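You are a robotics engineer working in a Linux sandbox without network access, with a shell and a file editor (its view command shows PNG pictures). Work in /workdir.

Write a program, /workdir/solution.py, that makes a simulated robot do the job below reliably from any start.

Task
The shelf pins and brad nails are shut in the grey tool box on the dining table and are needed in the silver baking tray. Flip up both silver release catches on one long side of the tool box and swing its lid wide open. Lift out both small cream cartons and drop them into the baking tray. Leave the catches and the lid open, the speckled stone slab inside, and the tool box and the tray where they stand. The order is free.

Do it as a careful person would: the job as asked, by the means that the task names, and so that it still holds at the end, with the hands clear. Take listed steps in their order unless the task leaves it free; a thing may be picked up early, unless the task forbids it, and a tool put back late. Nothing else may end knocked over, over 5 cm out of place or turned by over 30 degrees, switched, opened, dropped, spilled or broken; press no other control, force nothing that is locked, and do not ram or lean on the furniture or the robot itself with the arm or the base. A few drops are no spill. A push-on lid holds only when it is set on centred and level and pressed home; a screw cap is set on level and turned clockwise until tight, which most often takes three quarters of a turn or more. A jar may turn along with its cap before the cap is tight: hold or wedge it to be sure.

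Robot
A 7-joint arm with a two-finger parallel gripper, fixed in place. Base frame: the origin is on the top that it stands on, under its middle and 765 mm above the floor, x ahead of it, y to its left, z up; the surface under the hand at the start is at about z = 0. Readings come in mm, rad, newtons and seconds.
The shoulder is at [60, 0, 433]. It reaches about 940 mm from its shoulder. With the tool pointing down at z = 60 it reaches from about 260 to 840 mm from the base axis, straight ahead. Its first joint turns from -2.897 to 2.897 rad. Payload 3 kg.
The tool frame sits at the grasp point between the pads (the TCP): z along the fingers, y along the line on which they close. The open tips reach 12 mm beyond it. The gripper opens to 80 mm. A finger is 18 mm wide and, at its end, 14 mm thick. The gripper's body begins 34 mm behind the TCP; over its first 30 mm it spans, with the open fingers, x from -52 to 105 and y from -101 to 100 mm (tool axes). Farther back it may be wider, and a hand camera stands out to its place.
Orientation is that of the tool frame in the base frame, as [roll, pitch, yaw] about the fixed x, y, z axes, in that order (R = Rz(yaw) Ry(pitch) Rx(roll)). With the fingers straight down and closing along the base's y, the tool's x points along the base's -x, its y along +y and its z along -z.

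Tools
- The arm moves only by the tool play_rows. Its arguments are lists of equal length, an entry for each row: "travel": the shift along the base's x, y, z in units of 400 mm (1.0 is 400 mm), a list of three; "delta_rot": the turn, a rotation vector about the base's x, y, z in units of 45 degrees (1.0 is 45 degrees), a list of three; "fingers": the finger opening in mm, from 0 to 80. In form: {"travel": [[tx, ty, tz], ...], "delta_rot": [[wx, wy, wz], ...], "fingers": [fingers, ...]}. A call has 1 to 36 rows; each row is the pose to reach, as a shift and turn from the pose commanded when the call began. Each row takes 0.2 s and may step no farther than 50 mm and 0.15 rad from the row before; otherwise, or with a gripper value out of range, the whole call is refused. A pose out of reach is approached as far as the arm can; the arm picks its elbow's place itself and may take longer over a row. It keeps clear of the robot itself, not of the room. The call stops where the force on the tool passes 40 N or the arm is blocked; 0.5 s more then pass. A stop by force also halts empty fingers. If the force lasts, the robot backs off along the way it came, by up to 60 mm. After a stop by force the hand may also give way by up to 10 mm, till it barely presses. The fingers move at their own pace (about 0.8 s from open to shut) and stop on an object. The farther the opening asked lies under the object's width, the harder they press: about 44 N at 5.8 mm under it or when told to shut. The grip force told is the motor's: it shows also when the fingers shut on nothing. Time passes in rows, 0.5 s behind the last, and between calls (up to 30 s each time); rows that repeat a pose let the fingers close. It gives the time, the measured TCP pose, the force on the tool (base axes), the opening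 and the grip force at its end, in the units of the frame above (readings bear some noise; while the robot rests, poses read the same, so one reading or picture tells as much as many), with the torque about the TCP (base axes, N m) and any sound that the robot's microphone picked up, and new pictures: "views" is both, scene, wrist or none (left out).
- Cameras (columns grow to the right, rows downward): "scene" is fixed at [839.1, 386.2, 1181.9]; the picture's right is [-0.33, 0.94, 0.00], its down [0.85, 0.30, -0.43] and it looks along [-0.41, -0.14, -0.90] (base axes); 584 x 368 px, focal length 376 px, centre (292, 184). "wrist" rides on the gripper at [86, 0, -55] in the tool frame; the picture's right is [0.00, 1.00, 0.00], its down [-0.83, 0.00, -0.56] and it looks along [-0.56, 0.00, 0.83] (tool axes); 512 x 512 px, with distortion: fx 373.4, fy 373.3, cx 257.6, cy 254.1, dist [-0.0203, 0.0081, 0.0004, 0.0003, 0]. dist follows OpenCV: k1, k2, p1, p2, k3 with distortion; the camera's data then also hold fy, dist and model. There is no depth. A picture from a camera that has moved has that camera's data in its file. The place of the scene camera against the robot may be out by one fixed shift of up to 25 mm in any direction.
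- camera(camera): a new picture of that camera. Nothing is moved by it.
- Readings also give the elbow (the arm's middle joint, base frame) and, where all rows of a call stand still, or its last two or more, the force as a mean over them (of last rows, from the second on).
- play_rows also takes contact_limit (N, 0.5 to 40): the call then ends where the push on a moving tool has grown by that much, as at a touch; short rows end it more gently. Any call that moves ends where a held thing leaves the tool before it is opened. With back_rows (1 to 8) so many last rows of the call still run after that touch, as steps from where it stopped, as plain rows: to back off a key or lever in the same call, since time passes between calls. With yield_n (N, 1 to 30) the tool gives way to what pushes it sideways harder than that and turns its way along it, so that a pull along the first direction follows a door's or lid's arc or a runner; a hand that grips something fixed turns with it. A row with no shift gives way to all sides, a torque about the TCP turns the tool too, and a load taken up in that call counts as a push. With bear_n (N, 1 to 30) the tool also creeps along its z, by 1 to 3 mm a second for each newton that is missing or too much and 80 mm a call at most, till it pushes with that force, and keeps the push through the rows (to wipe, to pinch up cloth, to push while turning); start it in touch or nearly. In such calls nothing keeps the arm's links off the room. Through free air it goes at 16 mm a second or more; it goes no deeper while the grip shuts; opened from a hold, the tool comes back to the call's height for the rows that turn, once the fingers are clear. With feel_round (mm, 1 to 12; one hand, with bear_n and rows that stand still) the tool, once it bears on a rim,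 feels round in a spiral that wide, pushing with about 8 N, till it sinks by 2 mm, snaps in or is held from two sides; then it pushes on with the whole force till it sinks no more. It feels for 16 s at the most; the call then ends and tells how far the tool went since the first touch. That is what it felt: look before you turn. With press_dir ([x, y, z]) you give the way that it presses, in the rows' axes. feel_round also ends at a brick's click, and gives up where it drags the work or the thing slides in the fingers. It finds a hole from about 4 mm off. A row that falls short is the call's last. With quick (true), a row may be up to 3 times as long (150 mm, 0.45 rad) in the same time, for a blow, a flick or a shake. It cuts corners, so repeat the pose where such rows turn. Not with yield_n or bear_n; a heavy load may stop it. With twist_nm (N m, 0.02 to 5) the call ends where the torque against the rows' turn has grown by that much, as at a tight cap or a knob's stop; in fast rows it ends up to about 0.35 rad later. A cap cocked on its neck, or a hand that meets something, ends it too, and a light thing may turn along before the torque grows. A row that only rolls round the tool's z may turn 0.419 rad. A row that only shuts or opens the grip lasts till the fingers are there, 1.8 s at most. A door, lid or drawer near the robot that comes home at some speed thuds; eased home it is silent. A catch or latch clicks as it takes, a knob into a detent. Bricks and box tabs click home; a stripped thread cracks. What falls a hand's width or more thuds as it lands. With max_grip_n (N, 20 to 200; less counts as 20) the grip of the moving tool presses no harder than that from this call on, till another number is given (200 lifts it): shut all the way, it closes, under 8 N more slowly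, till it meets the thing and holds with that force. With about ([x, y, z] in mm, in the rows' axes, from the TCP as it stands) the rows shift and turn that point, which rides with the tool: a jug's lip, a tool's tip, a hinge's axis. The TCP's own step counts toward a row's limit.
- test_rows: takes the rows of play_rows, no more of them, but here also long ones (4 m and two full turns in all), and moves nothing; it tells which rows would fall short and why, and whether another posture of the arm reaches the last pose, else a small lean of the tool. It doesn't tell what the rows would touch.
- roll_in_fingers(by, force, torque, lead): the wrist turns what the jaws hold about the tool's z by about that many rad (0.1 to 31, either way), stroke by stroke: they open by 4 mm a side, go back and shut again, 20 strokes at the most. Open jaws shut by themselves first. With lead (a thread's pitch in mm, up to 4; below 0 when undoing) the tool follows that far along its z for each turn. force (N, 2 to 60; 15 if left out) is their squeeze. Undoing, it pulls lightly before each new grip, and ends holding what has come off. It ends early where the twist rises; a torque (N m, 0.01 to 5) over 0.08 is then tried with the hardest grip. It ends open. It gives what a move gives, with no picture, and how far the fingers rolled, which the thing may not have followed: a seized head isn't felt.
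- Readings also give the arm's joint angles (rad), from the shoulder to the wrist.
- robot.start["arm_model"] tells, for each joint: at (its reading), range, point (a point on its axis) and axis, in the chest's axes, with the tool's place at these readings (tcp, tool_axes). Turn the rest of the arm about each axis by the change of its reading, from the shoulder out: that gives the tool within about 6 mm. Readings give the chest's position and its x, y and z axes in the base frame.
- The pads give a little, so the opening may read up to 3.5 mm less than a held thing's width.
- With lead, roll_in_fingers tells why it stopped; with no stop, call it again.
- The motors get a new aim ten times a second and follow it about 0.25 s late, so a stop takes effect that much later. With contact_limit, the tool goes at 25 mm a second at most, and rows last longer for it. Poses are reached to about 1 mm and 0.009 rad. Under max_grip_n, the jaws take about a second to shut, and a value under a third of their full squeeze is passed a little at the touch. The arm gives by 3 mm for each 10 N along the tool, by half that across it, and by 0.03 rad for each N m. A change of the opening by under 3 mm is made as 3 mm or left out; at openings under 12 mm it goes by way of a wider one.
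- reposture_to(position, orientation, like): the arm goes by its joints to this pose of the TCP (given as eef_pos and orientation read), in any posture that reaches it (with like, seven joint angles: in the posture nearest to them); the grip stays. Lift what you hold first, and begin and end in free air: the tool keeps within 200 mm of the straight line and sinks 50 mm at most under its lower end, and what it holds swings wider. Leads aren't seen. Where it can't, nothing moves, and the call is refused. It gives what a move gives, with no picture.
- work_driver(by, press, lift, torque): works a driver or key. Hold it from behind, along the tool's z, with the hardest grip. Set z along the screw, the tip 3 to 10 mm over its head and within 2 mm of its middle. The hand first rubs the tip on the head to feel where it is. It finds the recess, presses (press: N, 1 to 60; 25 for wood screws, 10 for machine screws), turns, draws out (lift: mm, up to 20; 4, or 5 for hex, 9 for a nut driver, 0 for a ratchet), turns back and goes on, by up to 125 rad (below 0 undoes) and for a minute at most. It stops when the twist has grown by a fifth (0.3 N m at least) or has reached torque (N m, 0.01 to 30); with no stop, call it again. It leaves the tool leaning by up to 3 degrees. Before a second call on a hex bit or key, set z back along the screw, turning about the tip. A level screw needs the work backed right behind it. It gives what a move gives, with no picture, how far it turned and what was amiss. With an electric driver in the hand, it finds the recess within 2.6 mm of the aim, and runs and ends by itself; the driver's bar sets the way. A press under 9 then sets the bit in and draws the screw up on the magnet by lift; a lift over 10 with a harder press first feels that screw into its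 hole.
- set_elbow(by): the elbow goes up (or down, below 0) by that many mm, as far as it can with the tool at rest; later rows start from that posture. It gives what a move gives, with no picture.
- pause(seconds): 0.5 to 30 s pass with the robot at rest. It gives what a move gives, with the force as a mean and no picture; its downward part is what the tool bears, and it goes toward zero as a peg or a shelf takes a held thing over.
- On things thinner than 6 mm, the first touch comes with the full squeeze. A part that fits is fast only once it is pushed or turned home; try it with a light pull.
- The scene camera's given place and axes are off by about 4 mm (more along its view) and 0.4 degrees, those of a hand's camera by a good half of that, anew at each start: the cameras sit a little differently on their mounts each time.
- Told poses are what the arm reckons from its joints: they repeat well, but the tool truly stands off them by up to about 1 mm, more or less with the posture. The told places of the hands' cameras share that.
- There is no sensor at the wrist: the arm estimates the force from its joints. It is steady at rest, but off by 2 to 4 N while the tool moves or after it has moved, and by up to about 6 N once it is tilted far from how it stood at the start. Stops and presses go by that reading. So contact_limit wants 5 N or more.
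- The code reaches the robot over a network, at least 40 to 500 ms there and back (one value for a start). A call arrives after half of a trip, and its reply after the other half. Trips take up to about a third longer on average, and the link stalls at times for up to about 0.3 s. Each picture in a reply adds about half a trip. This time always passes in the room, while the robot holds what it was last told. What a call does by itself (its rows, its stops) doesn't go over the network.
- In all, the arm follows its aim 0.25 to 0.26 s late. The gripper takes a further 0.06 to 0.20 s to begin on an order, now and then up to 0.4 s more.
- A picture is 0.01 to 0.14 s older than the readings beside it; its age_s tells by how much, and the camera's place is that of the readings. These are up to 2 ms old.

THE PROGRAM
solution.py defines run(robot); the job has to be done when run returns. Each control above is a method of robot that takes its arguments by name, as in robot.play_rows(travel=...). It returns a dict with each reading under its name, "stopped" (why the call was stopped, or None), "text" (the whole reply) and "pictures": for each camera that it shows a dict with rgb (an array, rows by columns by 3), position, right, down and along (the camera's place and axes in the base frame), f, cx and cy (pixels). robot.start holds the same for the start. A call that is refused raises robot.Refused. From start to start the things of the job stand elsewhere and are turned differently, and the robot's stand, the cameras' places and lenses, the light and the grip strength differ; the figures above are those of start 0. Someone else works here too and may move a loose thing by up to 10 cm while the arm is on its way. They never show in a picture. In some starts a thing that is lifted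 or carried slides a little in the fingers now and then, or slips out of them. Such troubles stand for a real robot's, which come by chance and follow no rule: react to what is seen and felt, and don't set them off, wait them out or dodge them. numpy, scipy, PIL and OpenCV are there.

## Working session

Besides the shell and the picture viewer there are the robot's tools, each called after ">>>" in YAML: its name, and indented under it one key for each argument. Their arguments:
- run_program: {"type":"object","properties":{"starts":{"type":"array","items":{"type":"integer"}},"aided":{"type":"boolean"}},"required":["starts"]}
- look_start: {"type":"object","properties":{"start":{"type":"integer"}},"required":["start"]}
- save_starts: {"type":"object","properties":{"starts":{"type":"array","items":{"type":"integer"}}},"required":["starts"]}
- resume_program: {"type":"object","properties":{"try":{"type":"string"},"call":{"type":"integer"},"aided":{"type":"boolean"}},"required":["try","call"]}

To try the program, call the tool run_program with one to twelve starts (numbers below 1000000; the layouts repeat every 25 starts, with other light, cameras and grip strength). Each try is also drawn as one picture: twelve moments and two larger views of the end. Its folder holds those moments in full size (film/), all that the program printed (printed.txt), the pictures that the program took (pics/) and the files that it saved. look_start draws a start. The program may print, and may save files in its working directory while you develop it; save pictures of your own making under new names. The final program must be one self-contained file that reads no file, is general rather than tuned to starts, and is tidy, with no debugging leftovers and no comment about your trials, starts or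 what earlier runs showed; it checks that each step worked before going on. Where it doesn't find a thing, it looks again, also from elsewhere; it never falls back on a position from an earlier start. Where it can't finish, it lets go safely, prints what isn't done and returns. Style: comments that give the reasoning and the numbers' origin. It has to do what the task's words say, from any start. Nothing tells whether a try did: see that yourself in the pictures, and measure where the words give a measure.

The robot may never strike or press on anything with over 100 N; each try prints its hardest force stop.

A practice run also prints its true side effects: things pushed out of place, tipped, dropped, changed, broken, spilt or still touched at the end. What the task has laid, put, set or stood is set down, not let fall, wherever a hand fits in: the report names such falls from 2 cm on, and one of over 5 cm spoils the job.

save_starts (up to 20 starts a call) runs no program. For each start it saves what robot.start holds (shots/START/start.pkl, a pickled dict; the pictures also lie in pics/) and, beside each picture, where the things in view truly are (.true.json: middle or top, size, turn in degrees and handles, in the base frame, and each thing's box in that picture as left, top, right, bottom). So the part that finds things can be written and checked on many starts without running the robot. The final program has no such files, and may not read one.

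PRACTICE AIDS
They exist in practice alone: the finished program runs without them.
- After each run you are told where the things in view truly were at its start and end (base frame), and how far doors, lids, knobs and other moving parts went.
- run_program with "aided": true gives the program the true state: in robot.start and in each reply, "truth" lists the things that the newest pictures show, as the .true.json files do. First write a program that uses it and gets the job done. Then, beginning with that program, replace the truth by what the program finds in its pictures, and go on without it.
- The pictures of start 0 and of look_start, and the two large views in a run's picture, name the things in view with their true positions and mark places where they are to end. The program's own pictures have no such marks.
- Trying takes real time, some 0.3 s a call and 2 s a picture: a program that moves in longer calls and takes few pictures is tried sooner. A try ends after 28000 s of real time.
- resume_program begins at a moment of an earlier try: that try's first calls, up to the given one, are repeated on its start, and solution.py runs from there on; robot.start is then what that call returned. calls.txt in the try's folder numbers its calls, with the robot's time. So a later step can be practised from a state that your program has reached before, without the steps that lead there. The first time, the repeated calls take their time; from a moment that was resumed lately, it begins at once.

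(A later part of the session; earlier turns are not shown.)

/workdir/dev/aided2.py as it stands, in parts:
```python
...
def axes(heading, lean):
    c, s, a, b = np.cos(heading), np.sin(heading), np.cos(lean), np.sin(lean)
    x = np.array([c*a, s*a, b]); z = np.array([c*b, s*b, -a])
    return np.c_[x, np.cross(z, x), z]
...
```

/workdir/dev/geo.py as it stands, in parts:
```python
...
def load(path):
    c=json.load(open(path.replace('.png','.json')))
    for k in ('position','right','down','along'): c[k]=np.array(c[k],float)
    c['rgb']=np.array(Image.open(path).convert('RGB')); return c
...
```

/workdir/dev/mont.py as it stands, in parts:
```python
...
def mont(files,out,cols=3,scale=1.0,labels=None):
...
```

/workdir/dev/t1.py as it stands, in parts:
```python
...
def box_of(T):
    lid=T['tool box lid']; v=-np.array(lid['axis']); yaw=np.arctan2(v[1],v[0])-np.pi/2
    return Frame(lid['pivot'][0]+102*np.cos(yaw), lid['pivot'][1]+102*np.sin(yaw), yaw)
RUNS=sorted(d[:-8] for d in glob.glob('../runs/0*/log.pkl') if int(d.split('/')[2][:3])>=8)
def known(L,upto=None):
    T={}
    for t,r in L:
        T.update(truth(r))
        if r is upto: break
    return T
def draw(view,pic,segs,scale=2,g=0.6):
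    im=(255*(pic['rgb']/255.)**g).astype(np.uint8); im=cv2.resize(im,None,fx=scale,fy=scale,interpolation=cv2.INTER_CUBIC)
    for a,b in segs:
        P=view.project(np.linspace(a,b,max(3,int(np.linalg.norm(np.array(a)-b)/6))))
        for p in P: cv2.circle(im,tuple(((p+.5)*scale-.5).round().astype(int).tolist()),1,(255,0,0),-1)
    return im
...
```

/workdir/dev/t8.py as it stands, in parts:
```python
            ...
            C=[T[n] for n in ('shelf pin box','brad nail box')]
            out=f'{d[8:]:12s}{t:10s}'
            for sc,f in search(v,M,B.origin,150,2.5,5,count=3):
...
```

View /workdir/v/a.png

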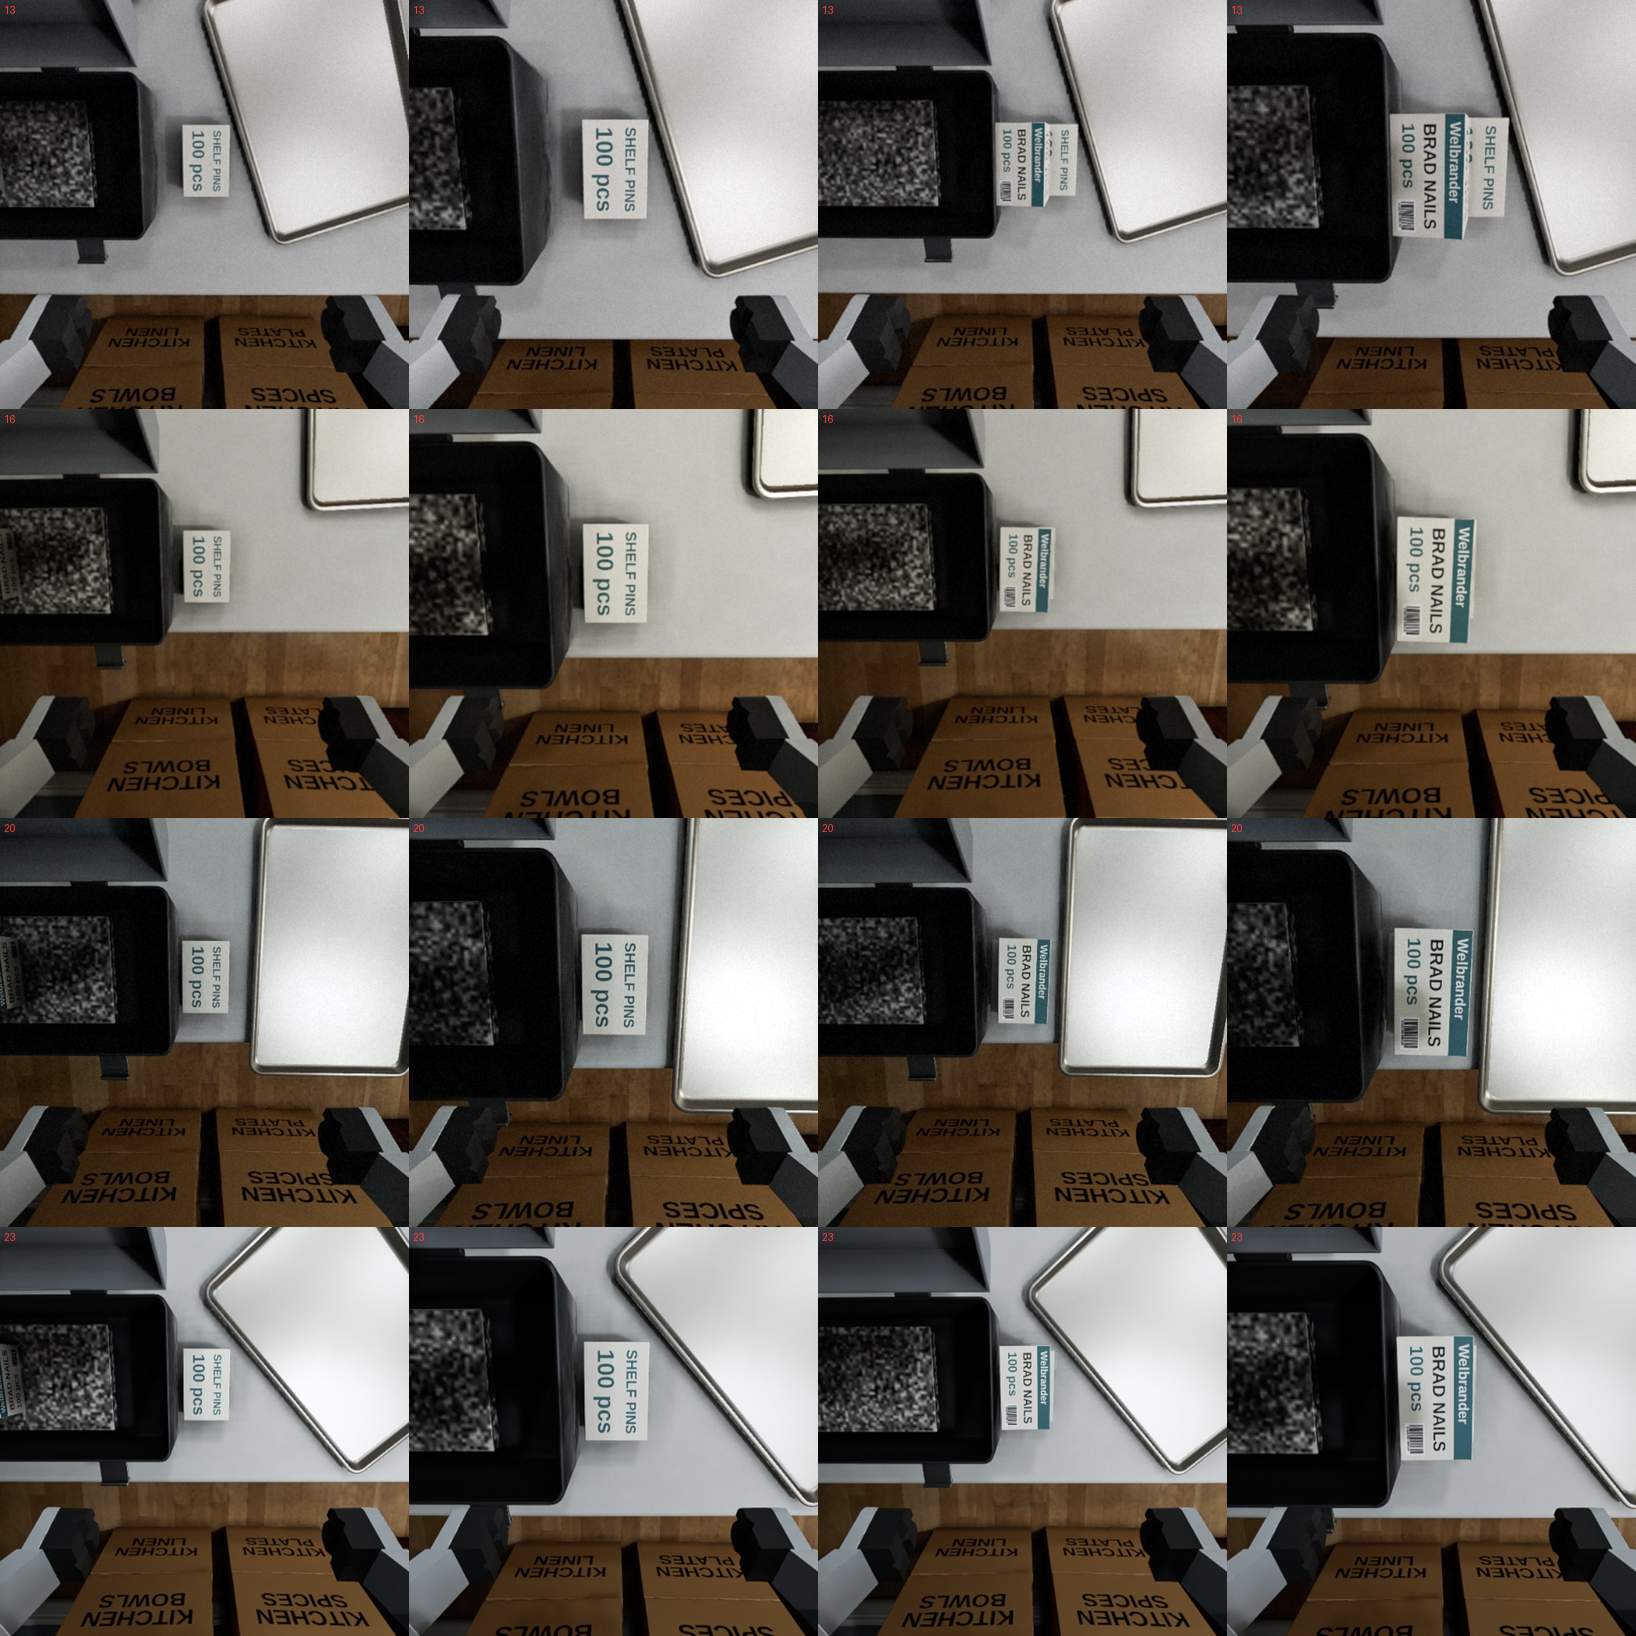

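```bash
cd /workdir/dev && cat > see.py <<'EOF'
from collections import namedtuple

import cv2
import numpy as np
from scipy.optimize import least_squares
from scipy.spatial.transform import Rotation


class Frame:
    """Place of a thing: u, v and z are its own axes."""

    def __init__(self, x, y, yaw, z=0.0, roll=0.0, pitch=0.0):
        self.values = np.array([x, y, yaw, z, roll, pitch], float)
        self.origin = np.array([x, y, z], float)
        self.yaw = yaw
        self.axes = Rotation.from_euler("xyz", [roll, pitch, yaw]).as_matrix()

    def at(self, points):
        return self.origin + np.asarray(points, float) @ self.axes.T

    def local(self, points):
        return (np.asarray(points) - self.origin) @ self.axes


class View:
    """A picture, with the geometry of the camera that took it."""

    def __init__(self, picture):
        self.rgb = cv2.GaussianBlur(picture["rgb"].astype(np.float32), (0, 0), 0.7)
        # On a log scale an edge is as strong in dim light as in bright light;
        # the 20 grey levels keep the grain of black areas from being blown up.
        self.shade = np.log(self.rgb.mean(axis=2) + 20)
        self.origin = np.array(picture["position"], float)
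        self.axes = np.array([picture[k] for k in ("right", "down", "along")], float).T
        self.focal = np.array([picture["f"], picture.get("fy", picture["f"])])
        self.centre = np.array([picture["cx"], picture["cy"]]) - 0.5
        self.dist = picture.get("dist", np.zeros(5))
        self.mount = np.zeros(6)

    def project(self, points):
        p = (points - self.origin) @ self.axes
        p = p - self.mount[:3] - np.cross(self.mount[3:], p)
        xy = (p[..., :2] / np.maximum(p[..., 2:], 1.0)).clip(-2, 2)
        k1, k2, p1, p2, k3 = self.dist
        r2 = (xy ** 2).sum(axis=-1, keepdims=True)
        xy = xy * (1 + r2 * (k1 + r2 * (k2 + r2 * k3)) + 2 * (xy @ [p2, p1])[..., None]) + r2 * [p2, p1]
        return xy * self.focal + self.centre

    def patch(self, frame, half_u, half_v, z=0.0):
        """The colours seen on a level rectangle of a thing."""
        u, v = np.meshgrid(np.linspace(-half_u, half_u, 40), np.linspace(-half_v, half_v, 40))
        colours = sample(self.rgb, self.project(frame.at(np.dstack([u, v, np.full_like(u, z)]))))
        return colours[np.isfinite(colours[..., 0])]


def sample(image, pixels):
    """Values of an image at an array of pixel places; NaN outside it."""
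    flat = pixels.reshape(-1, pixels.shape[-2], 2).astype(np.float32)
    values = cv2.remap(image, flat, None, cv2.INTER_LINEAR, borderValue=[np.nan] * 4)
    return values.reshape(pixels.shape[:-1] + image.shape[2:])


def line(start, end, sign=0, piece=25.0):
    count = max(1, round(np.linalg.norm(np.subtract(end, start)) / piece))
    p = np.linspace(start, end, count + 1)
    return np.c_[p[:-1], p[1:], np.full(count, sign)]


def rectangle(half_u, half_v, z, v=0.0, sign=0, corner=3.0, piece=25.0):
    a, b = half_u - corner, half_v - corner
    sides = [((half_u, -b), (half_u, b)), ((a, half_v), (-a, half_v)),
             ((-half_u, b), (-half_u, -b)), ((-a, -half_v), (a, -half_v))]
    return np.vstack([line((p[0], v + p[1], z), (q[0], v + q[1], z), sign, piece) for p, q in sides])


def search(view, model, centre, reach, cell, z=0.0, count=3, faint=0.04):
    radius = int(np.linalg.norm(model[:, :2], axis=1).max() / cell) + 4
    half = cv2.getOptimalDFTSize(int(reach / cell) + radius)
    ticks = np.arange(-half, half) * cell
    x, y = np.meshgrid(centre[0] + ticks, centre[1] + ticks)

    layers = []
    for height, signed in {(row[2], row[6] != 0) for row in model}:
        pixels = view.project(np.dstack([x, y, np.full_like(x, z + height)]))
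        pixels_per_cell = np.linalg.norm(pixels[half, half + 1] - pixels[half, half])
        blurred = cv2.GaussianBlur(view.shade, (0, 0), 0.4 * np.clip(pixels_per_cell, 1, 8))
        slope_y, slope_x = np.gradient(sample(blurred, pixels))
        edge = np.nan_to_num(slope_x + 1j * slope_y)
        edge /= np.hypot(np.abs(edge), faint)
        edge = edge if signed else edge ** 2
        edge = cv2.GaussianBlur(edge.real.copy(), (0, 0), 0.8) + 1j * cv2.GaussianBlur(edge.imag.copy(), (0, 0), 0.8)
        rows = model[(model[:, 2] == height) & ((model[:, 6] != 0) == signed)]
        layers.append((np.fft.fft2(edge), rows, signed))

    yaws = np.radians(np.arange(-90, 90, 4))
    scores = []
    for yaw in yaws:
        spectrum = 0
        for edges, rows, signed in layers:
            start, end = ((rows[:, k] + 1j * rows[:, k + 1]) * np.exp(1j * yaw) / cell for k in (0, 3))
            normal = -1j * (end - start) / np.abs(end - start)
            points = np.round(np.linspace(start, end, 9)[1::2])
            template = np.zeros(x.shape, np.complex64)
            np.add.at(template, (points.imag.astype(int), points.real.astype(int)),
                      normal * rows[:, 6] if signed else normal ** 2)
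            spectrum = spectrum + edges * np.conj(np.fft.fft2(template))
        scores.append(np.fft.ifft2(spectrum).real / (4 * len(model)))

    best, best_yaw = np.max(scores, axis=0), yaws[np.argmax(scores, axis=0)]
    best[np.maximum(np.abs(x - centre[0]), np.abs(y - centre[1])) > reach] = -1
    found = []
    for _ in range(count):
        i = np.unravel_index(best.argmax(), best.shape)
        found.append((best[i], Frame(x[i], y[i], best_yaw[i], z)))
        best[np.hypot(x - x[i], y - y[i]) < 0.4 * radius * cell] = -1
    return found


Match = namedtuple("Match", "pixel normal offset strength seen")


def match_edges(view, model, frame, span):
    along = view.project(frame.at(np.linspace(model[:, :3], model[:, 3:6], 7, axis=1)))
    normal = (along[:, -1] - along[:, 0])[:, ::-1] * [-1, 1]
    normal /= np.linalg.norm(normal, axis=1, keepdims=True) + 1e-9
    offsets = np.arange(-span - 1, span + 1.1, 0.5)
    profile = sample(view.shade, along[:, None] + offsets[:, None, None] * normal[:, None, None]).mean(axis=2)
    seen = np.isfinite(profile).all(axis=1)
    slope = np.nan_to_num(profile[:, 2:] - profile[:, :-2])
    slope = np.where(model[:, 6:] == 0, np.abs(slope), slope * model[:, 6:])
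    before, here, after, offsets = slope[:, :-2], slope[:, 1:-1], slope[:, 2:], offsets[2:-2]
    worth = np.minimum(here, 0.15) * (1 - 0.6 * (offsets / span) ** 2) * (here > before) * (here >= after)
    pick = np.arange(len(model)), worth.argmax(axis=1)
    bend = np.maximum(2 * here - before - after, 1e-6)
    offset = offsets[pick[1]] + 0.25 * ((after - before) / bend)[pick].clip(-1, 1)
    strength = here[pick] * (worth[pick] > 0) * seen
    return Match(along[:, 3] + offset[:, None] * normal, normal, offset, strength, seen)


def support(view, model, frame):
    match = match_edges(view, model, frame, 3)
    clear = np.clip(match.strength / 0.015 - 0.5, 0, 1) * (np.abs(match.offset) < 1.5)
    return clear.sum() / max(match.seen.sum(), 0.6 * len(model))


MOUNT_ERROR = np.array([1.5] * 3 + [0.004] * 3)


def fit(sights, frame, spans, loose=False, calibrate=False):
    slack = np.r_[1e3, 1e3, 1e3, np.array([20, 0.1, 0.1]) * loose, MOUNT_ERROR * calibrate]
    free = slack > 0
    first = np.r_[frame.values, sights[0][0].mount]

    def apply(change):
        values = first.copy()
        values[free] += change
        if calibrate:
            for view, _ in sights:
                view.mount = values[6:]
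        return Frame(*values[:6])

    def misses(change):
        moved = apply(change)
        parts = [change / slack[free]]
        for (view, model), match in zip(sights, matches):
            miss = view.project(moved.at((model[:, :3] + model[:, 3:6]) / 2)) - match.pixel
            parts.append((miss * match.normal).sum(axis=1) * np.minimum(match.strength / 0.05, 1))
        return np.concatenate(parts)

    change = np.zeros(free.sum())
    for span in spans:
        matches = [match_edges(view, model, apply(change), span) for view, model in sights]
        change = least_squares(misses, change, loss="cauchy", f_scale=span / 4, x_scale="jac", max_nfev=15).x
    return apply(change)


HANDLE = rectangle(9.5, 79.5, 215, sign=1, piece=12)
LID = np.vstack([rectangle(99.5, 199, 178), HANDLE])
LID_TOP = np.vstack([LID, *[rectangle(60, 39.5, 181.5, v=v) for v in (-140, 140)]])
LIP = np.vstack([line((118.5, -30, 135), (118.5, 30, 135), -1, 12),
                 line((114, 35, 136), (104, 35, 136), -1, 4), line((104, -35, 136), (114, -35, 136), -1, 4)])
LID_FRONT = np.vstack([
    LIP, line((99.5, -150, 178), (99.5, 150, 178), -1), line((-99.5, -60, 178), (-99.5, 60, 178)),
    line((100.5, -80, 125), (100.5, -45, 125), -1, 12), line((100.5, 45, 125), (100.5, 80, 125), -1, 12),
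    *[line((60, s * 104, 181.5), (60, s * 160, 181.5)) for s in (1, -1)],
    *[line((55, s * 100.5, 181.5), (-40, s * 100.5, 181.5)) for s in (1, -1)]])
TRAY = np.vstack([rectangle(193, 133, 18, corner=20), rectangle(180, 120, 6, corner=15, sign=-1)])

Carton = namedtuple("Carton", "frame size")
CARTON_SIZES = [(100, 65, 60), (100, 60, 65), (65, 60, 100)]


def find_cartons(view, centre, reach, floors, debug=False):
    rated = []
    for size in CARTON_SIZES:
        face = rectangle(size[0] / 2, size[1] / 2, 0, piece=12)
        for floor in floors:
            top = floor + size[2]
            for score, guess in search(view, face, centre, reach, 2.5, z=top, count=4, faint=0.015):
                if score < 0.3: continue
                frame = fit([(view, face)], guess, (6, 4, 3), loose=True)
                colours = view.patch(frame, 0.45 * size[0], 0.45 * size[1])
                if len(colours) < 800 or abs(frame.origin[2] - top) > 20:
                    continue
                teal = (colours[:, 1] - colours[:, 0]) / (colours[:, 1] + colours[:, 0] + 20)
                printed = np.mean(teal > np.median(teal) + 0.05)
                grey = colours.mean(axis=1)
                pale = np.percentile(grey, 70) / np.percentile(view.rgb.mean(axis=2), 97)
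                sup = support(view, face, frame)
                rated.append((sup + score * 0.5 + 0.3 * (printed > 0.03), Carton(frame, size), (score, sup, printed, pale)))
    cartons = []
    for q, carton, info in sorted(rated, key=lambda r: -r[0]):
        if not any(overlap(carton, other) for _, other, _ in cartons):
            cartons.append((q, carton, info))
    return cartons


def overlap(one, other):
    grid = np.array([(u, v, 0) for u in (-0.4, 0, 0.4) for v in (-0.35, 0, 0.35)])
    inner = other.frame.local(one.frame.at(grid * one.size))
    return (np.abs(inner[:, :2]) < np.array(other.size[:2]) / 2).all(axis=1).any()
EOF
cat > t9.py <<'EOF'
from t1 import *
import time,sys,pickle
from multiprocessing import Pool
def wrapd(a): return (np.degrees(a)+90)%180-90
def one(d):
    L=log(d); res=[]
    top=[r for t,r in L if t=='top' and r.get('pictures')][0]; fr=[r for t,r in L if t=='front' and r.get('pictures')][0]
    B=box_of(known(L,top)); a,b=View(top['pictures']['wrist']),View(fr['pictures']['wrist'])
    fit([(a,LID_TOP),(b,LID_FRONT)],B,(8,4,3),calibrate=True)
    for t,r in L:
        if t in('inside','tray','odd','above_placed') and r.get('pictures'):
            T=known(L,r); v=View(r['pictures']['wrist']); v.mount=a.mount; t0=time.time()
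            if 'shelf pin box' not in T: continue
            C=[T[n] for n in ('shelf pin box','brad nail box')]
            cen,reach,fl={'inside':(B.origin,150,(24,4)),'tray':(T['baking tray']['centre'],190,(4,))}.get(t,(r['eef_pos'],110,(2,)))
            F=find_cartons(v,cen,reach,fl); hit=set()
            for q,c,info in F:
                mid=c.frame.at([0,0,-c.size[2]/2]); k=min((0,1),key=lambda k:np.linalg.norm(mid-C[k]['centre'])); e=mid-C[k]['centre']
                ok=np.linalg.norm(e[:2])<12
                if ok: hit.add(k)
                res.append((d[8:],t,ok,q,info,c.size,e,wrapd(c.frame.yaw-np.radians(C[k]['yaw'])),time.time()-t0))
            for k in (0,1):
                inside=np.abs(np.array(C[k]['centre'][:2])-cen[:2]).max()<reach-15
                if inside and k not in hit: res.append((d[8:],t,None,0,(0,0,0,0),None,np.array(C[k]['centre']),0,0))
    return res
if __name__=='__main__':
    R=sum(Pool(2).map(one,[d for d in RUNS if d[8:] not in('008_start6','009_start6')]),[])
    pickle.dump(R,open('/tmp/R.pkl','wb'))
    def show(x): print(f'  {x[0]:12s} {x[2]} q{x[3]:.2f}',np.round(x[4],2),x[5],x[6].round(0),round(x[7]),round(x[8],1))
    for t in ('inside','tray','odd','above_placed'):
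        good=sorted([x for x in R if x[1]==t and x[2]],key=lambda x:x[3]); bad=sorted([x for x in R if x[1]==t and x[2]==False],key=lambda x:-x[3]); miss=[x for x in R if x[1]==t and x[2] is None]
        print(t,len(good),len(bad),len(miss),'max err',np.abs([x[6] for x in good]).max(0).round(1),'sizes',{s:sum(x[5]==s for x in good) for s in CARTON_SIZES})
        for x in good[:3]+bad[:4]+miss[:4]: show(x)
EOF
OMP_NUM_THREADS=1 python t9.py
```

```text
inside 65 144 0 max err [3.7 2.1 4.6] sizes {(100, 65, 60): 65, (100, 60, 65): 0, (65, 60, 100): 0}
  010_start12  True q1.69 [0.79 1.   0.15 0.99] (100, 65, 60) [ 0. -1.  1.] 0 1.0
  010_start12  True q1.71 [0.81 1.   0.14 0.9 ] (100, 65, 60) [-0. -0.  2.] 0 1.0
  010_start5   True q1.71 [0.81 1.   0.15 0.99] (100, 65, 60) [-1. -0.  2.] 1 0.8
  011_start13  False q1.55 [0.59 0.96 0.06 0.04] (100, 60, 65) [ 94.  35. -16.] 85 1.0
  010_start5   False q1.53 [0.58 0.94 0.06 0.03] (100, 60, 65) [ 89. -37. -10.] -89 1.1
  010_start5   False q1.53 [0.56 0.95 0.06 0.04] (100, 60, 65) [ 98. -29. -14.] 81 1.0
  011_start13  False q1.51 [0.58 0.92 0.06 0.04] (100, 60, 65) [104.  51. -32.] -89 1.0
tray 18 132 15 max err [ 9.9  7.3 13.2] sizes {(100, 65, 60): 13, (100, 60, 65): 5, (65, 60, 100): 0}
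  010_start9   True q1.12 [0.64 0.8  0.   0.93] (100, 65, 60) [-2. -0. -1.] 0 0.5
  010_start9   True q1.14 [0.64 0.82 0.   0.96] (100, 60, 65) [-3.  3. -0.] 0 0.5
  010_start7   True q1.20 [0.62 0.89 0.01 0.95] (100, 65, 60) [-4. -5.  3.] -1 0.5
  010_start8   False q1.55 [0.61 0.94 0.06 0.91] (100, 60, 65) [  1. -12.  -1.] -1 0.5
  010_start7   False q1.54 [0.55 0.96 0.03 0.87] (65, 60, 100) [  2. -29.  10.] 0 0.5
  008_start0   False q1.53 [0.65 0.91 0.09 0.95] (100, 60, 65) [ -8. -14.   3.] 3 0.5
  010_start4   False q1.52 [0.54 0.95 0.04 0.89] (100, 60, 65) [ -0. -15.  -1.] -1 0.6
  008_start0   None q0.00 [0 0 0 0] None [402. 589.  34.] 0 0
  009_start1   None q0.00 [0 0 0 0] None [329. 685.  34.] 0 0
  010_start10  None q0.00 [0 0 0 0] None [375. 678.  34.] 0 0
  010_start10  None q0.00 [0 0 0 0] None [375. 678.  34.] 0 0
odd 12 49 12 max err [ 9.3  7.4 46.9] sizes {(100, 65, 60): 8, (100, 60, 65): 4, (65, 60, 100): 0}
  011_start13  True q1.56 [0.69 0.92 0.23 0.84] (100, 60, 65) [-6.  1.  5.] 1 0.5
  011_start13  True q1.56 [0.69 0.92 0.05 0.76] (100, 60, 65) [ -6.  -7. -47.] 0 0.5
  011_start13  True q1.62 [0.71 0.96 0.18 0.85] (100, 60, 65) [-9.  1. 15.] 1 0.4
  011_start20  False q1.62 [0.64 1.   0.07 0.73] (100, 60, 65) [-4. 16. 17.] 1 0.5
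  011_start23  False q1.59 [0.57 1.   0.21 0.86] (65, 60, 100) [ 17.  -2. -22.] 0 0.4
  011_start20  False q1.57 [0.55 1.   0.2  0.74] (65, 60, 100) [ 12.  -1. -25.] 0 0.5
  011_start16  False q1.55 [0.68 0.92 0.05 0.99] (100, 60, 65) [ -5. -28.   6.] -1 0.4
  011_start13  None q0.00 [0 0 0 0] None [420. 385.  92.] 0 0
  011_start16  None q0.00 [0 0 0 0] None [546. 320.  30.] 0 0
  011_start16  None q0.00 [0 0 0 0] None [550. 311.  93.] 0 0
  011_start16  None q0.00 [0 0 0 0] None [546. 320.  30.] 0 0
above_placed 22 75 3 max err [3.7 4.9 5.4] sizes {(100, 65, 60): 22, (100, 60, 65): 0, (65, 60, 100): 0}
  010_start10  True q1.35 [0.53 0.78 0.14 0.88] (100, 65, 60) [-2.  1. -2.] 0 0.4
  009_start3   True q1.42 [0.54 0.85 0.17 0.82] (100, 65, 60) [ 1.  1. -2.] 0 0.4
  009_start1   True q1.45 [0.55 0.88 0.16 0.98] (100, 65, 60) [-4.  1. -1.] 0 0.4
  010_start7   False q1.63 [0.67 1.   0.14 0.96] (65, 60, 100) [-19.   2.   1.] 0 0.4
  010_start7   False q1.61 [0.62 1.   0.14 0.95] (65, 60, 100) [-25.  -2.  -0.] 0 0.4
  009_start3   False q1.60 [0.6  1.   0.18 0.96] (65, 60, 100) [-16.   5.  -1.] 0 0.4
  009_start1   False q1.48 [0.53 0.92 0.07 0.32] (100, 60, 65) [ 60. -11.  -5.] 3 0.4
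  009_start3   None q0.00 [0 0 0 0] None [554.  84.  54.] 0 0
  010_start7   None q0.00 [0 0 0 0] None [417.  84.  54.] 0 0
  010_start7   None q0.00 [0 0 0 0] None [419.  82.  54.] 0 0
```

```bash
cd /workdir/dev && python - <<'EOF'
s=open('see.py').read()
a=s.index("CARTON_SIZES = "); b=s.index("def overlap")
s=s[:a]+'''CARTON_SIZES = [(100, 65, 60), (100, 60, 65)]


def rate_carton(view, carton):
    half_u, half_v = carton.size[0] / 2, carton.size[1] / 2
    grey = view.patch(carton.frame, half_u - 3, half_v - 3).mean(axis=1)
    if len(grey) < 800:
        return 0, (0, 0, 0, 0)
    paper = np.percentile(grey, 70)
    pale = paper / np.percentile(view.rgb.mean(axis=2), 97)
    ink = np.mean(grey < 0.8 * paper)
    match = match_edges(view, rectangle(half_u, half_v, 0, piece=16), carton.frame, 3)
    clear = np.clip(match.strength / 0.012 - 0.5, 0, 1) * np.clip(2 - np.abs(match.offset) / 0.7, 0, 1)
    sup = clear.sum() / max(match.seen.sum(), 0.6 * len(clear))
    margin = rectangle(half_u - 3, half_v - 3, 0, corner=0, piece=2)[:, :3]
    margin = sample(view.shade, view.project(carton.frame.at(margin)))
    plain = np.mean(np.abs(margin - np.roll(margin, 2))[np.isfinite(margin)] < 0.06)
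    return (sup + plain) * (pale > 0.4), (sup, plain, ink, pale)


def find_cartons(view, centre, reach, floors, debug=False):
    rated = []
    for size in CARTON_SIZES:
        face = rectangle(size[0] / 2, size[1] / 2, 0, piece=16)
        for floor in floors:
            top = floor + size[2]
            for score, guess in search(view, face, centre, reach, 2.5, z=top, count=5, faint=0.015):
                if score < 0.3: continue
                carton = Carton(fit([(view, face)], guess, (5, 3), loose=True), size)
                if abs(carton.frame.origin[2] - top) > 20:
                    continue
                q, info = rate_carton(view, carton)
                rated.append((q, carton, (score,)+info))
    cartons = []
    for q, carton, info in sorted(rated, key=lambda r: -r[0]):
        if not any(overlap(carton, other) for _, other, _ in cartons):
            cartons.append((q, carton, info))
    return cartons


'''+s[b:]
open('see.py','w').write(s)
s=open('t9.py').read()
s=s.replace("if 'shelf pin box' not in T: continue","if 'shelf pin box' not in T or (t=='odd' and T['brad nail box']['tilt']>5) or (t=='above_placed' and abs(B.local(r['eef_pos'])[1])<150): continue")
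open('t9.py','w').write(s)
EOF
OMP_NUM_THREADS=1 python t9.py
```

```text
inside 65 143 0 max err [3.8 2.2 4.6] sizes {(100, 65, 60): 65, (100, 60, 65): 0}
  010_start7   True q1.85 [0.89 1.   0.85 0.33 0.89] (100, 65, 60) [-1.  1.  3.] 0 0.6
  010_start7   True q1.85 [0.89 1.   0.85 0.33 1.02] (100, 65, 60) [-1.  1.  3.] 0 0.6
  010_start10  True q1.86 [0.86 1.   0.86 0.33 1.06] (100, 65, 60) [1. 1. 3.] 1 0.7
  011_start13  False q1.68 [0.65 0.78 0.91 0.04 0.96] (100, 60, 65) [142. 106.   5.] -90 0.6
  011_start13  False q1.68 [0.65 0.74 0.94 0.   0.88] (100, 60, 65) [142.  31.   5.] 89 0.7
  011_start13  False q1.60 [0.69 0.83 0.77 0.2  0.94] (100, 60, 65) [141.  -1.   7.] 89 0.7
  010_start7   False q1.58 [0.48 0.67 0.91 0.68 0.91] (100, 60, 65) [102. 104.  13.] 90 0.6
tray 28 121 5 max err [ 9.1 12.  11.4] sizes {(100, 65, 60): 19, (100, 60, 65): 9}
  010_start10  True q1.69 [0.5  0.71 0.97 0.11 0.9 ] (100, 65, 60) [-1.  0. -3.] 0 0.3
  009_start1   True q1.71 [0.5  0.71 0.99 0.1  0.93] (100, 65, 60) [1. 4. 1.] 0 0.3
  010_start10  True q1.72 [0.5  0.74 0.97 0.11 0.93] (100, 65, 60) [-1.  0. -3.] 0 0.3
  010_start7   False q1.98 [0.72 0.98 1.   0.14 0.88] (100, 60, 65) [ -0. -14.  22.] -2 0.3
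  010_start12  False q1.74 [0.51 0.96 0.78 0.14 0.93] (100, 60, 65) [ -9. -10.  -1.] 0 0.3
  010_start4   False q1.72 [0.54 0.96 0.76 0.15 0.89] (100, 60, 65) [ -0. -14.  -2.] -2 0.3
  008_start0   False q1.63 [0.73 0.83 0.8  0.53 0.85] (100, 60, 65) [ -7. -66.  11.] -1 0.3
  010_start11  None q0.00 [0 0 0 0] None [640. 370.  34.] 0 0
  010_start12  None q0.00 [0 0 0 0] None [624. 323.  34.] 0 0
  010_start12  None q0.00 [0 0 0 0] None [624. 323.  34.] 0 0
  010_start4   None q0.00 [0 0 0 0] None [262. 666.  34.] 0 0
odd 8 20 0 max err [3.2 1.9 2.7] sizes {(100, 65, 60): 8, (100, 60, 65): 0}
  011_start13  True q2.00 [0.84 1.   1.   0.18 0.87] (100, 65, 60) [-3. -0.  3.] 0 0.3
  011_start13  True q2.00 [0.85 1.   1.   0.17 0.85] (100, 65, 60) [-1. -0.  1.] 0 0.3
  011_start16  True q2.00 [0.82 1.   1.   0.19 0.88] (100, 65, 60) [-2. -2.  3.] 0 0.3
  011_start23  False q1.53 [0.54 0.69 0.84 0.68 0.51] (100, 60, 65) [ 110. -106.    7.] -89 0.2
  011_start23  False q1.50 [0.51 0.55 0.95 0.   0.77] (100, 60, 65) [107.  -0.  -5.] -90 0.3
  011_start13  False q1.41 [0.42 0.5  0.91 0.08 1.03] (100, 60, 65) [ 47. 108.  18.] 18 0.3
  011_start13  False q1.40 [0.44 0.5  0.9  0.05 1.02] (100, 65, 60) [ 41. 108.   5.] 18 0.3
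above_placed 22 53 0 max err [ 5.5  3.5 13.9] sizes {(100, 65, 60): 21, (100, 60, 65): 1}
  010_start10  True q1.80 [0.53 0.82 0.97 0.18 0.88] (100, 65, 60) [-2.  1. -2.] 0 0.3
  008_start0   True q1.83 [0.64 0.86 0.97 0.17 0.93] (100, 65, 60) [-2. -0.  0.] 0 0.3
  009_start3   True q1.84 [0.53 0.86 0.98 0.3  0.82] (100, 65, 60) [ 1.  1. -2.] 0 0.3
  010_start8   False q1.73 [0.6  0.78 0.95 0.16 0.52] (100, 60, 65) [-29. -76.  -2.] 0 0.3
  010_start8   False q1.66 [0.52 0.72 0.94 0.22 0.43] (100, 60, 65) [-23. -75.   2.] 0 0.2
  010_start5   False q1.62 [0.43 0.71 0.92 0.12 0.88] (100, 60, 65) [ 26.  16. -10.] 90 0.3
  009_start2   False q1.58 [0.44 0.59 0.99 0.   0.86] (100, 60, 65) [  8.  63. -10.] 1 0.3
```

```bash
cd /workdir/dev && cat > t10.py <<'EOF'
from t1 import *
def OPEN(v): return np.vstack([line((120,v+s*18,80),(144,v+s*18,77),0,8) for s in (1,-1)]+[line((151,v-16,80),(151,v+16,80),0,8)])
def strong(view,model,B,span=4):
    m=match_edges(view,model,B,span); return np.median(m.strength)
for d in RUNS:
    if d[8:] in('008_start6',): continue
    L=log(d); top=[r for t,r in L if t=='top' and r.get('pictures')]; fr=[r for t,r in L if t=='front' and r.get('pictures')]
    B=box_of(known(L,top[0])); a,b=View(top[0]['pictures']['wrist']),View(fr[0]['pictures']['wrist'])
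    B=fit([(a,LID_TOP),(b,LID_FRONT)],B,(8,4,3),calibrate=True)
    out=f'{d[8:]:12s}'
    for r in (fr[0],fr[2]):
        v=View(r['pictures']['wrist']); v.mount=a.mount
        out+=' |'+' '.join(f'{strong(v,OPEN(s),B):.2f}/{np.mean(match_edges(v,OPEN(s),B,3).strength>0.04):.1f}' for s in (-112,112))+f' lip{support(v,LIP,B):.2f}/{strong(v,LIP,B,2):.2f} fr{support(v,LID_FRONT,B):.2f}'
    for r in (top[0],top[1]):
        v=View(r['pictures']['wrist']); v.mount=a.mount
        out+=f' | dark {np.median(v.patch(B,90,190,125).mean(1))/np.percentile(v.rgb.mean(2),97):.2f} top{support(v,LID_TOP,B):.2f} h{strong(v,HANDLE,B,2):.2f}'
    T=known(L); r=[r for t,r in L if t=='tray' and r.get('pictures')]
    if d[8:11]!='011':
      for rr in (r[0],r[-1]):
        v=View(rr['pictures']['wrist']); v.mount=a.mount; out+=' |'
        for n in ('shelf pin box','brad nail box'):
            t=T[n]; c=Carton(Frame(*t['centre'][:2],np.radians(t['yaw']),64),(100,65,60)); out+=f' {rate_carton(v,c)[1][2]:.2f}'
    print(out)
EOF
python t10.py
```

```text
008_start0   |0.02/0.0 0.02/0.4 lip1.00/0.33 fr0.99 |0.19/1.0 0.45/0.9 lip1.00/0.32 fr0.98 | dark 0.49 top0.98 h0.42 | dark 0.04 top0.24 h0.02 | 0.00 0.00 | 0.11 0.10
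009_start1   |0.02/0.4 0.01/0.0 lip0.50/0.03 fr0.44 |0.08/0.6 0.10/0.5 lip0.33/0.02 fr0.40 | dark 0.51 top0.98 h0.44 | dark 0.05 top0.35 h0.03 | 0.00 0.00 | 0.18 0.15
009_start2   |0.05/0.5 0.03/0.4 lip0.89/0.31 fr0.98 |0.21/0.9 0.45/1.0 lip0.89/0.30 fr0.98 | dark 0.48 top0.96 h0.37 | dark 0.03 top0.25 h0.02 | 0.00 0.00 | 0.15 0.00
009_start3   |0.02/0.2 0.01/0.0 lip0.78/0.37 fr0.95 |0.36/1.0 0.31/1.0 lip1.00/0.34 fr1.00 | dark 0.45 top0.99 h0.49 | dark 0.03 top0.25 h0.03 | 0.00 0.00 | 0.16 0.00
009_start6   |0.02/0.0 0.01/0.0 lip1.00/0.51 fr1.00 |0.27/1.0 0.39/1.0 lip1.00/0.49 fr0.98 | dark 0.46 top1.00 h0.56 | dark 0.04 top0.27 h0.04 | 0.21 0.15 | 0.15 0.17
010_start10  |0.02/0.2 0.02/0.0 lip0.89/0.26 fr0.97 |0.28/1.0 0.32/0.8 lip1.00/0.27 fr0.89 | dark 0.35 top0.94 h0.32 | dark 0.02 top0.20 h0.01 | 0.00 0.00 | 0.11 0.16
010_start11  |0.02/0.0 0.02/0.0 lip1.00/0.44 fr1.00 |0.28/1.0 0.31/1.0 lip1.00/0.43 fr1.00 | dark 0.50 top0.97 h0.44 | dark 0.04 top0.25 h0.04 | 0.00 0.00 | 0.15 0.14
010_start12  |0.02/0.0 0.01/0.0 lip0.89/0.39 fr0.98 |0.31/1.0 0.31/1.0 lip1.00/0.38 fr1.00 | dark 0.47 top0.99 h0.43 | dark 0.04 top0.24 h0.02 | 0.00 0.00 | 0.13 0.12
010_start4   |0.02/0.0 0.04/0.4 lip1.00/0.33 fr1.00 |0.22/1.0 0.41/1.0 lip0.89/0.33 fr0.84 | dark 0.47 top1.00 h0.38 | dark 0.03 top0.34 h0.03 | 0.00 0.00 | 0.10 0.10
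010_start5   |0.02/0.1 0.02/0.0 lip1.00/0.39 fr1.00 |0.25/1.0 0.34/1.0 lip1.00/0.36 fr1.00 | dark 0.52 top0.98 h0.41 | dark 0.04 top0.38 h0.03 | 0.00 0.00 | 0.15 0.16
010_start7   |0.01/0.1 0.01/0.0 lip0.89/0.27 fr0.95 |0.25/1.0 0.29/1.0 lip0.78/0.30 fr0.93 | dark 0.39 top0.93 h0.36 | dark 0.03 top0.19 h0.02 | 0.00 0.00 | 0.14 0.10
010_start8   |0.02/0.1 0.03/0.4 lip1.00/0.35 fr1.00 |0.19/1.0 0.39/1.0 lip1.00/0.37 fr0.82 | dark 0.49 top0.99 h0.46 | dark 0.04 top0.25 h0.02 | 0.00 0.00 | 0.12 0.09
010_start9   |0.01/0.0 0.01/0.0 lip0.89/0.28 fr0.93 |0.20/1.0 0.26/1.0 lip0.89/0.29 fr0.98 | dark 0.42 top0.95 h0.33 | dark 0.03 top0.24 h0.02 | 0.00 0.00 | 0.10 0.15
011_start13  |0.01/0.0 0.02/0.0 lip0.89/0.32 fr0.98 |0.25/1.0 0.27/1.0 lip1.00/0.38 fr1.00 | dark 0.44 top0.94 h0.40 | dark 0.04 top0.33 h0.03
011_start16  |0.02/0.0 0.02/0.4 lip0.78/0.30 fr0.95 |0.22/1.0 0.42/1.0 lip0.78/0.30 fr0.91 | dark 0.43 top0.96 h0.36 | dark 0.03 top0.29 h0.02
011_start20  |0.05/0.6 0.05/0.4 lip0.78/0.30 fr0.95 |0.25/1.0 0.49/1.0 lip0.89/0.35 fr0.98 | dark 0.40 top0.99 h0.45 | dark 0.03 top0.28 h0.03
011_start23  |0.01/0.2 0.01/0.0 lip1.00/0.37 fr0.98 |0.35/1.0 0.25/1.0 lip1.00/0.33 fr0.95 | dark 0.56 top0.99 h0.46 | dark 0.05 top0.24 h0.02
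```

```bash
cd /workdir/dev && cat > t11.py <<'EOF'
from t1 import *
d='../runs/009_start1'
L=log(d); top=[r for t,r in L if t=='top' and r.get('pictures')]; fr=[r for t,r in L if t=='front' and r.get('pictures')]
B0=box_of(known(L,top[0]))
for spans in ((8,),(8,4),(8,4,3),(12,7,4,3)):
    a,b=View(top[0]['pictures']['wrist']),View(fr[0]['pictures']['wrist'])
    B=fit([(a,LID_TOP),(b,LID_FRONT)],B0,spans,calibrate=True); print(spans,B0.local(B.origin).round(1),a.mount.round(3),support(b,LID_FRONT,B))
a,b=View(top[0]['pictures']['wrist']),View(fr[0]['pictures']['wrist'])
print(match_edges(b,LID_FRONT,B0,8).offset.round(1)); print(match_edges(b,LID_FRONT,B0,8).strength.round(2))
im=draw(b,fr[0]['pictures']['wrist'],[(B0.at(r[:3]),B0.at(r[3:6])) for r in LID_FRONT])
L=log('../runs/009_start6'); r=[r for t,r in L if t=='tray' and r.get('pictures')][0]
mont([im,r['pictures']['wrist']['rgb']],'../v/a.png',2,0.9)
EOF
python t11.py
```

```text
(8,) [3.7 0.1 0. ] [-0.065  0.01   0.474 -0.    -0.     0.   ] 0.3754804929097494
(8, 4) [ 3.9 -0.1  0. ] [ 4.700e-02  4.200e-01  1.976e+00  0.000e+00 -2.000e-03 -1.000e-03] 0.4141983696908662
(8, 4, 3) [ 4.  -0.2  0. ] [-1.960e-01  4.760e-01  2.116e+00 -0.000e+00 -1.000e-03 -0.000e+00] 0.4364377657572429
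(12, 7, 4, 3) [-0.2  0.3  0. ] [ 0.127 -1.631  1.612  0.005 -0.    -0.   ] 1.0
[-4.2 -4.2 -4.2 -4.4 -4.5  1.8  1.6 -0.6 -1.1 -4.1 -4.  -4.  -3.6 -3.6
 -3.6 -3.7 -4.  -4.1 -4.7 -4.9 -5.  -5.9 -6.1 -4.6 -4.6 -4.8 -4.4 -4.4
 -4.4 -4.6 -4.7 -4.7 -3.  -3.3  2.2  2.1 -0.   0.3 -0.1 -0.1 -2.1 -2.2
 -1.2 -2.6]
[0.46 0.46 0.46 0.44 0.42 0.59 0.66 0.35 0.32 0.17 0.19 0.19 0.19 0.2
 0.21 0.21 0.21 0.21 0.22 0.24 0.25 0.47 0.4  0.08 0.16 0.13 0.3  0.31
 0.3  0.33 0.33 0.28 0.24 0.22 0.29 0.28 0.18 0.17 0.18 0.17 0.09 0.04
 0.08 0.04]
```

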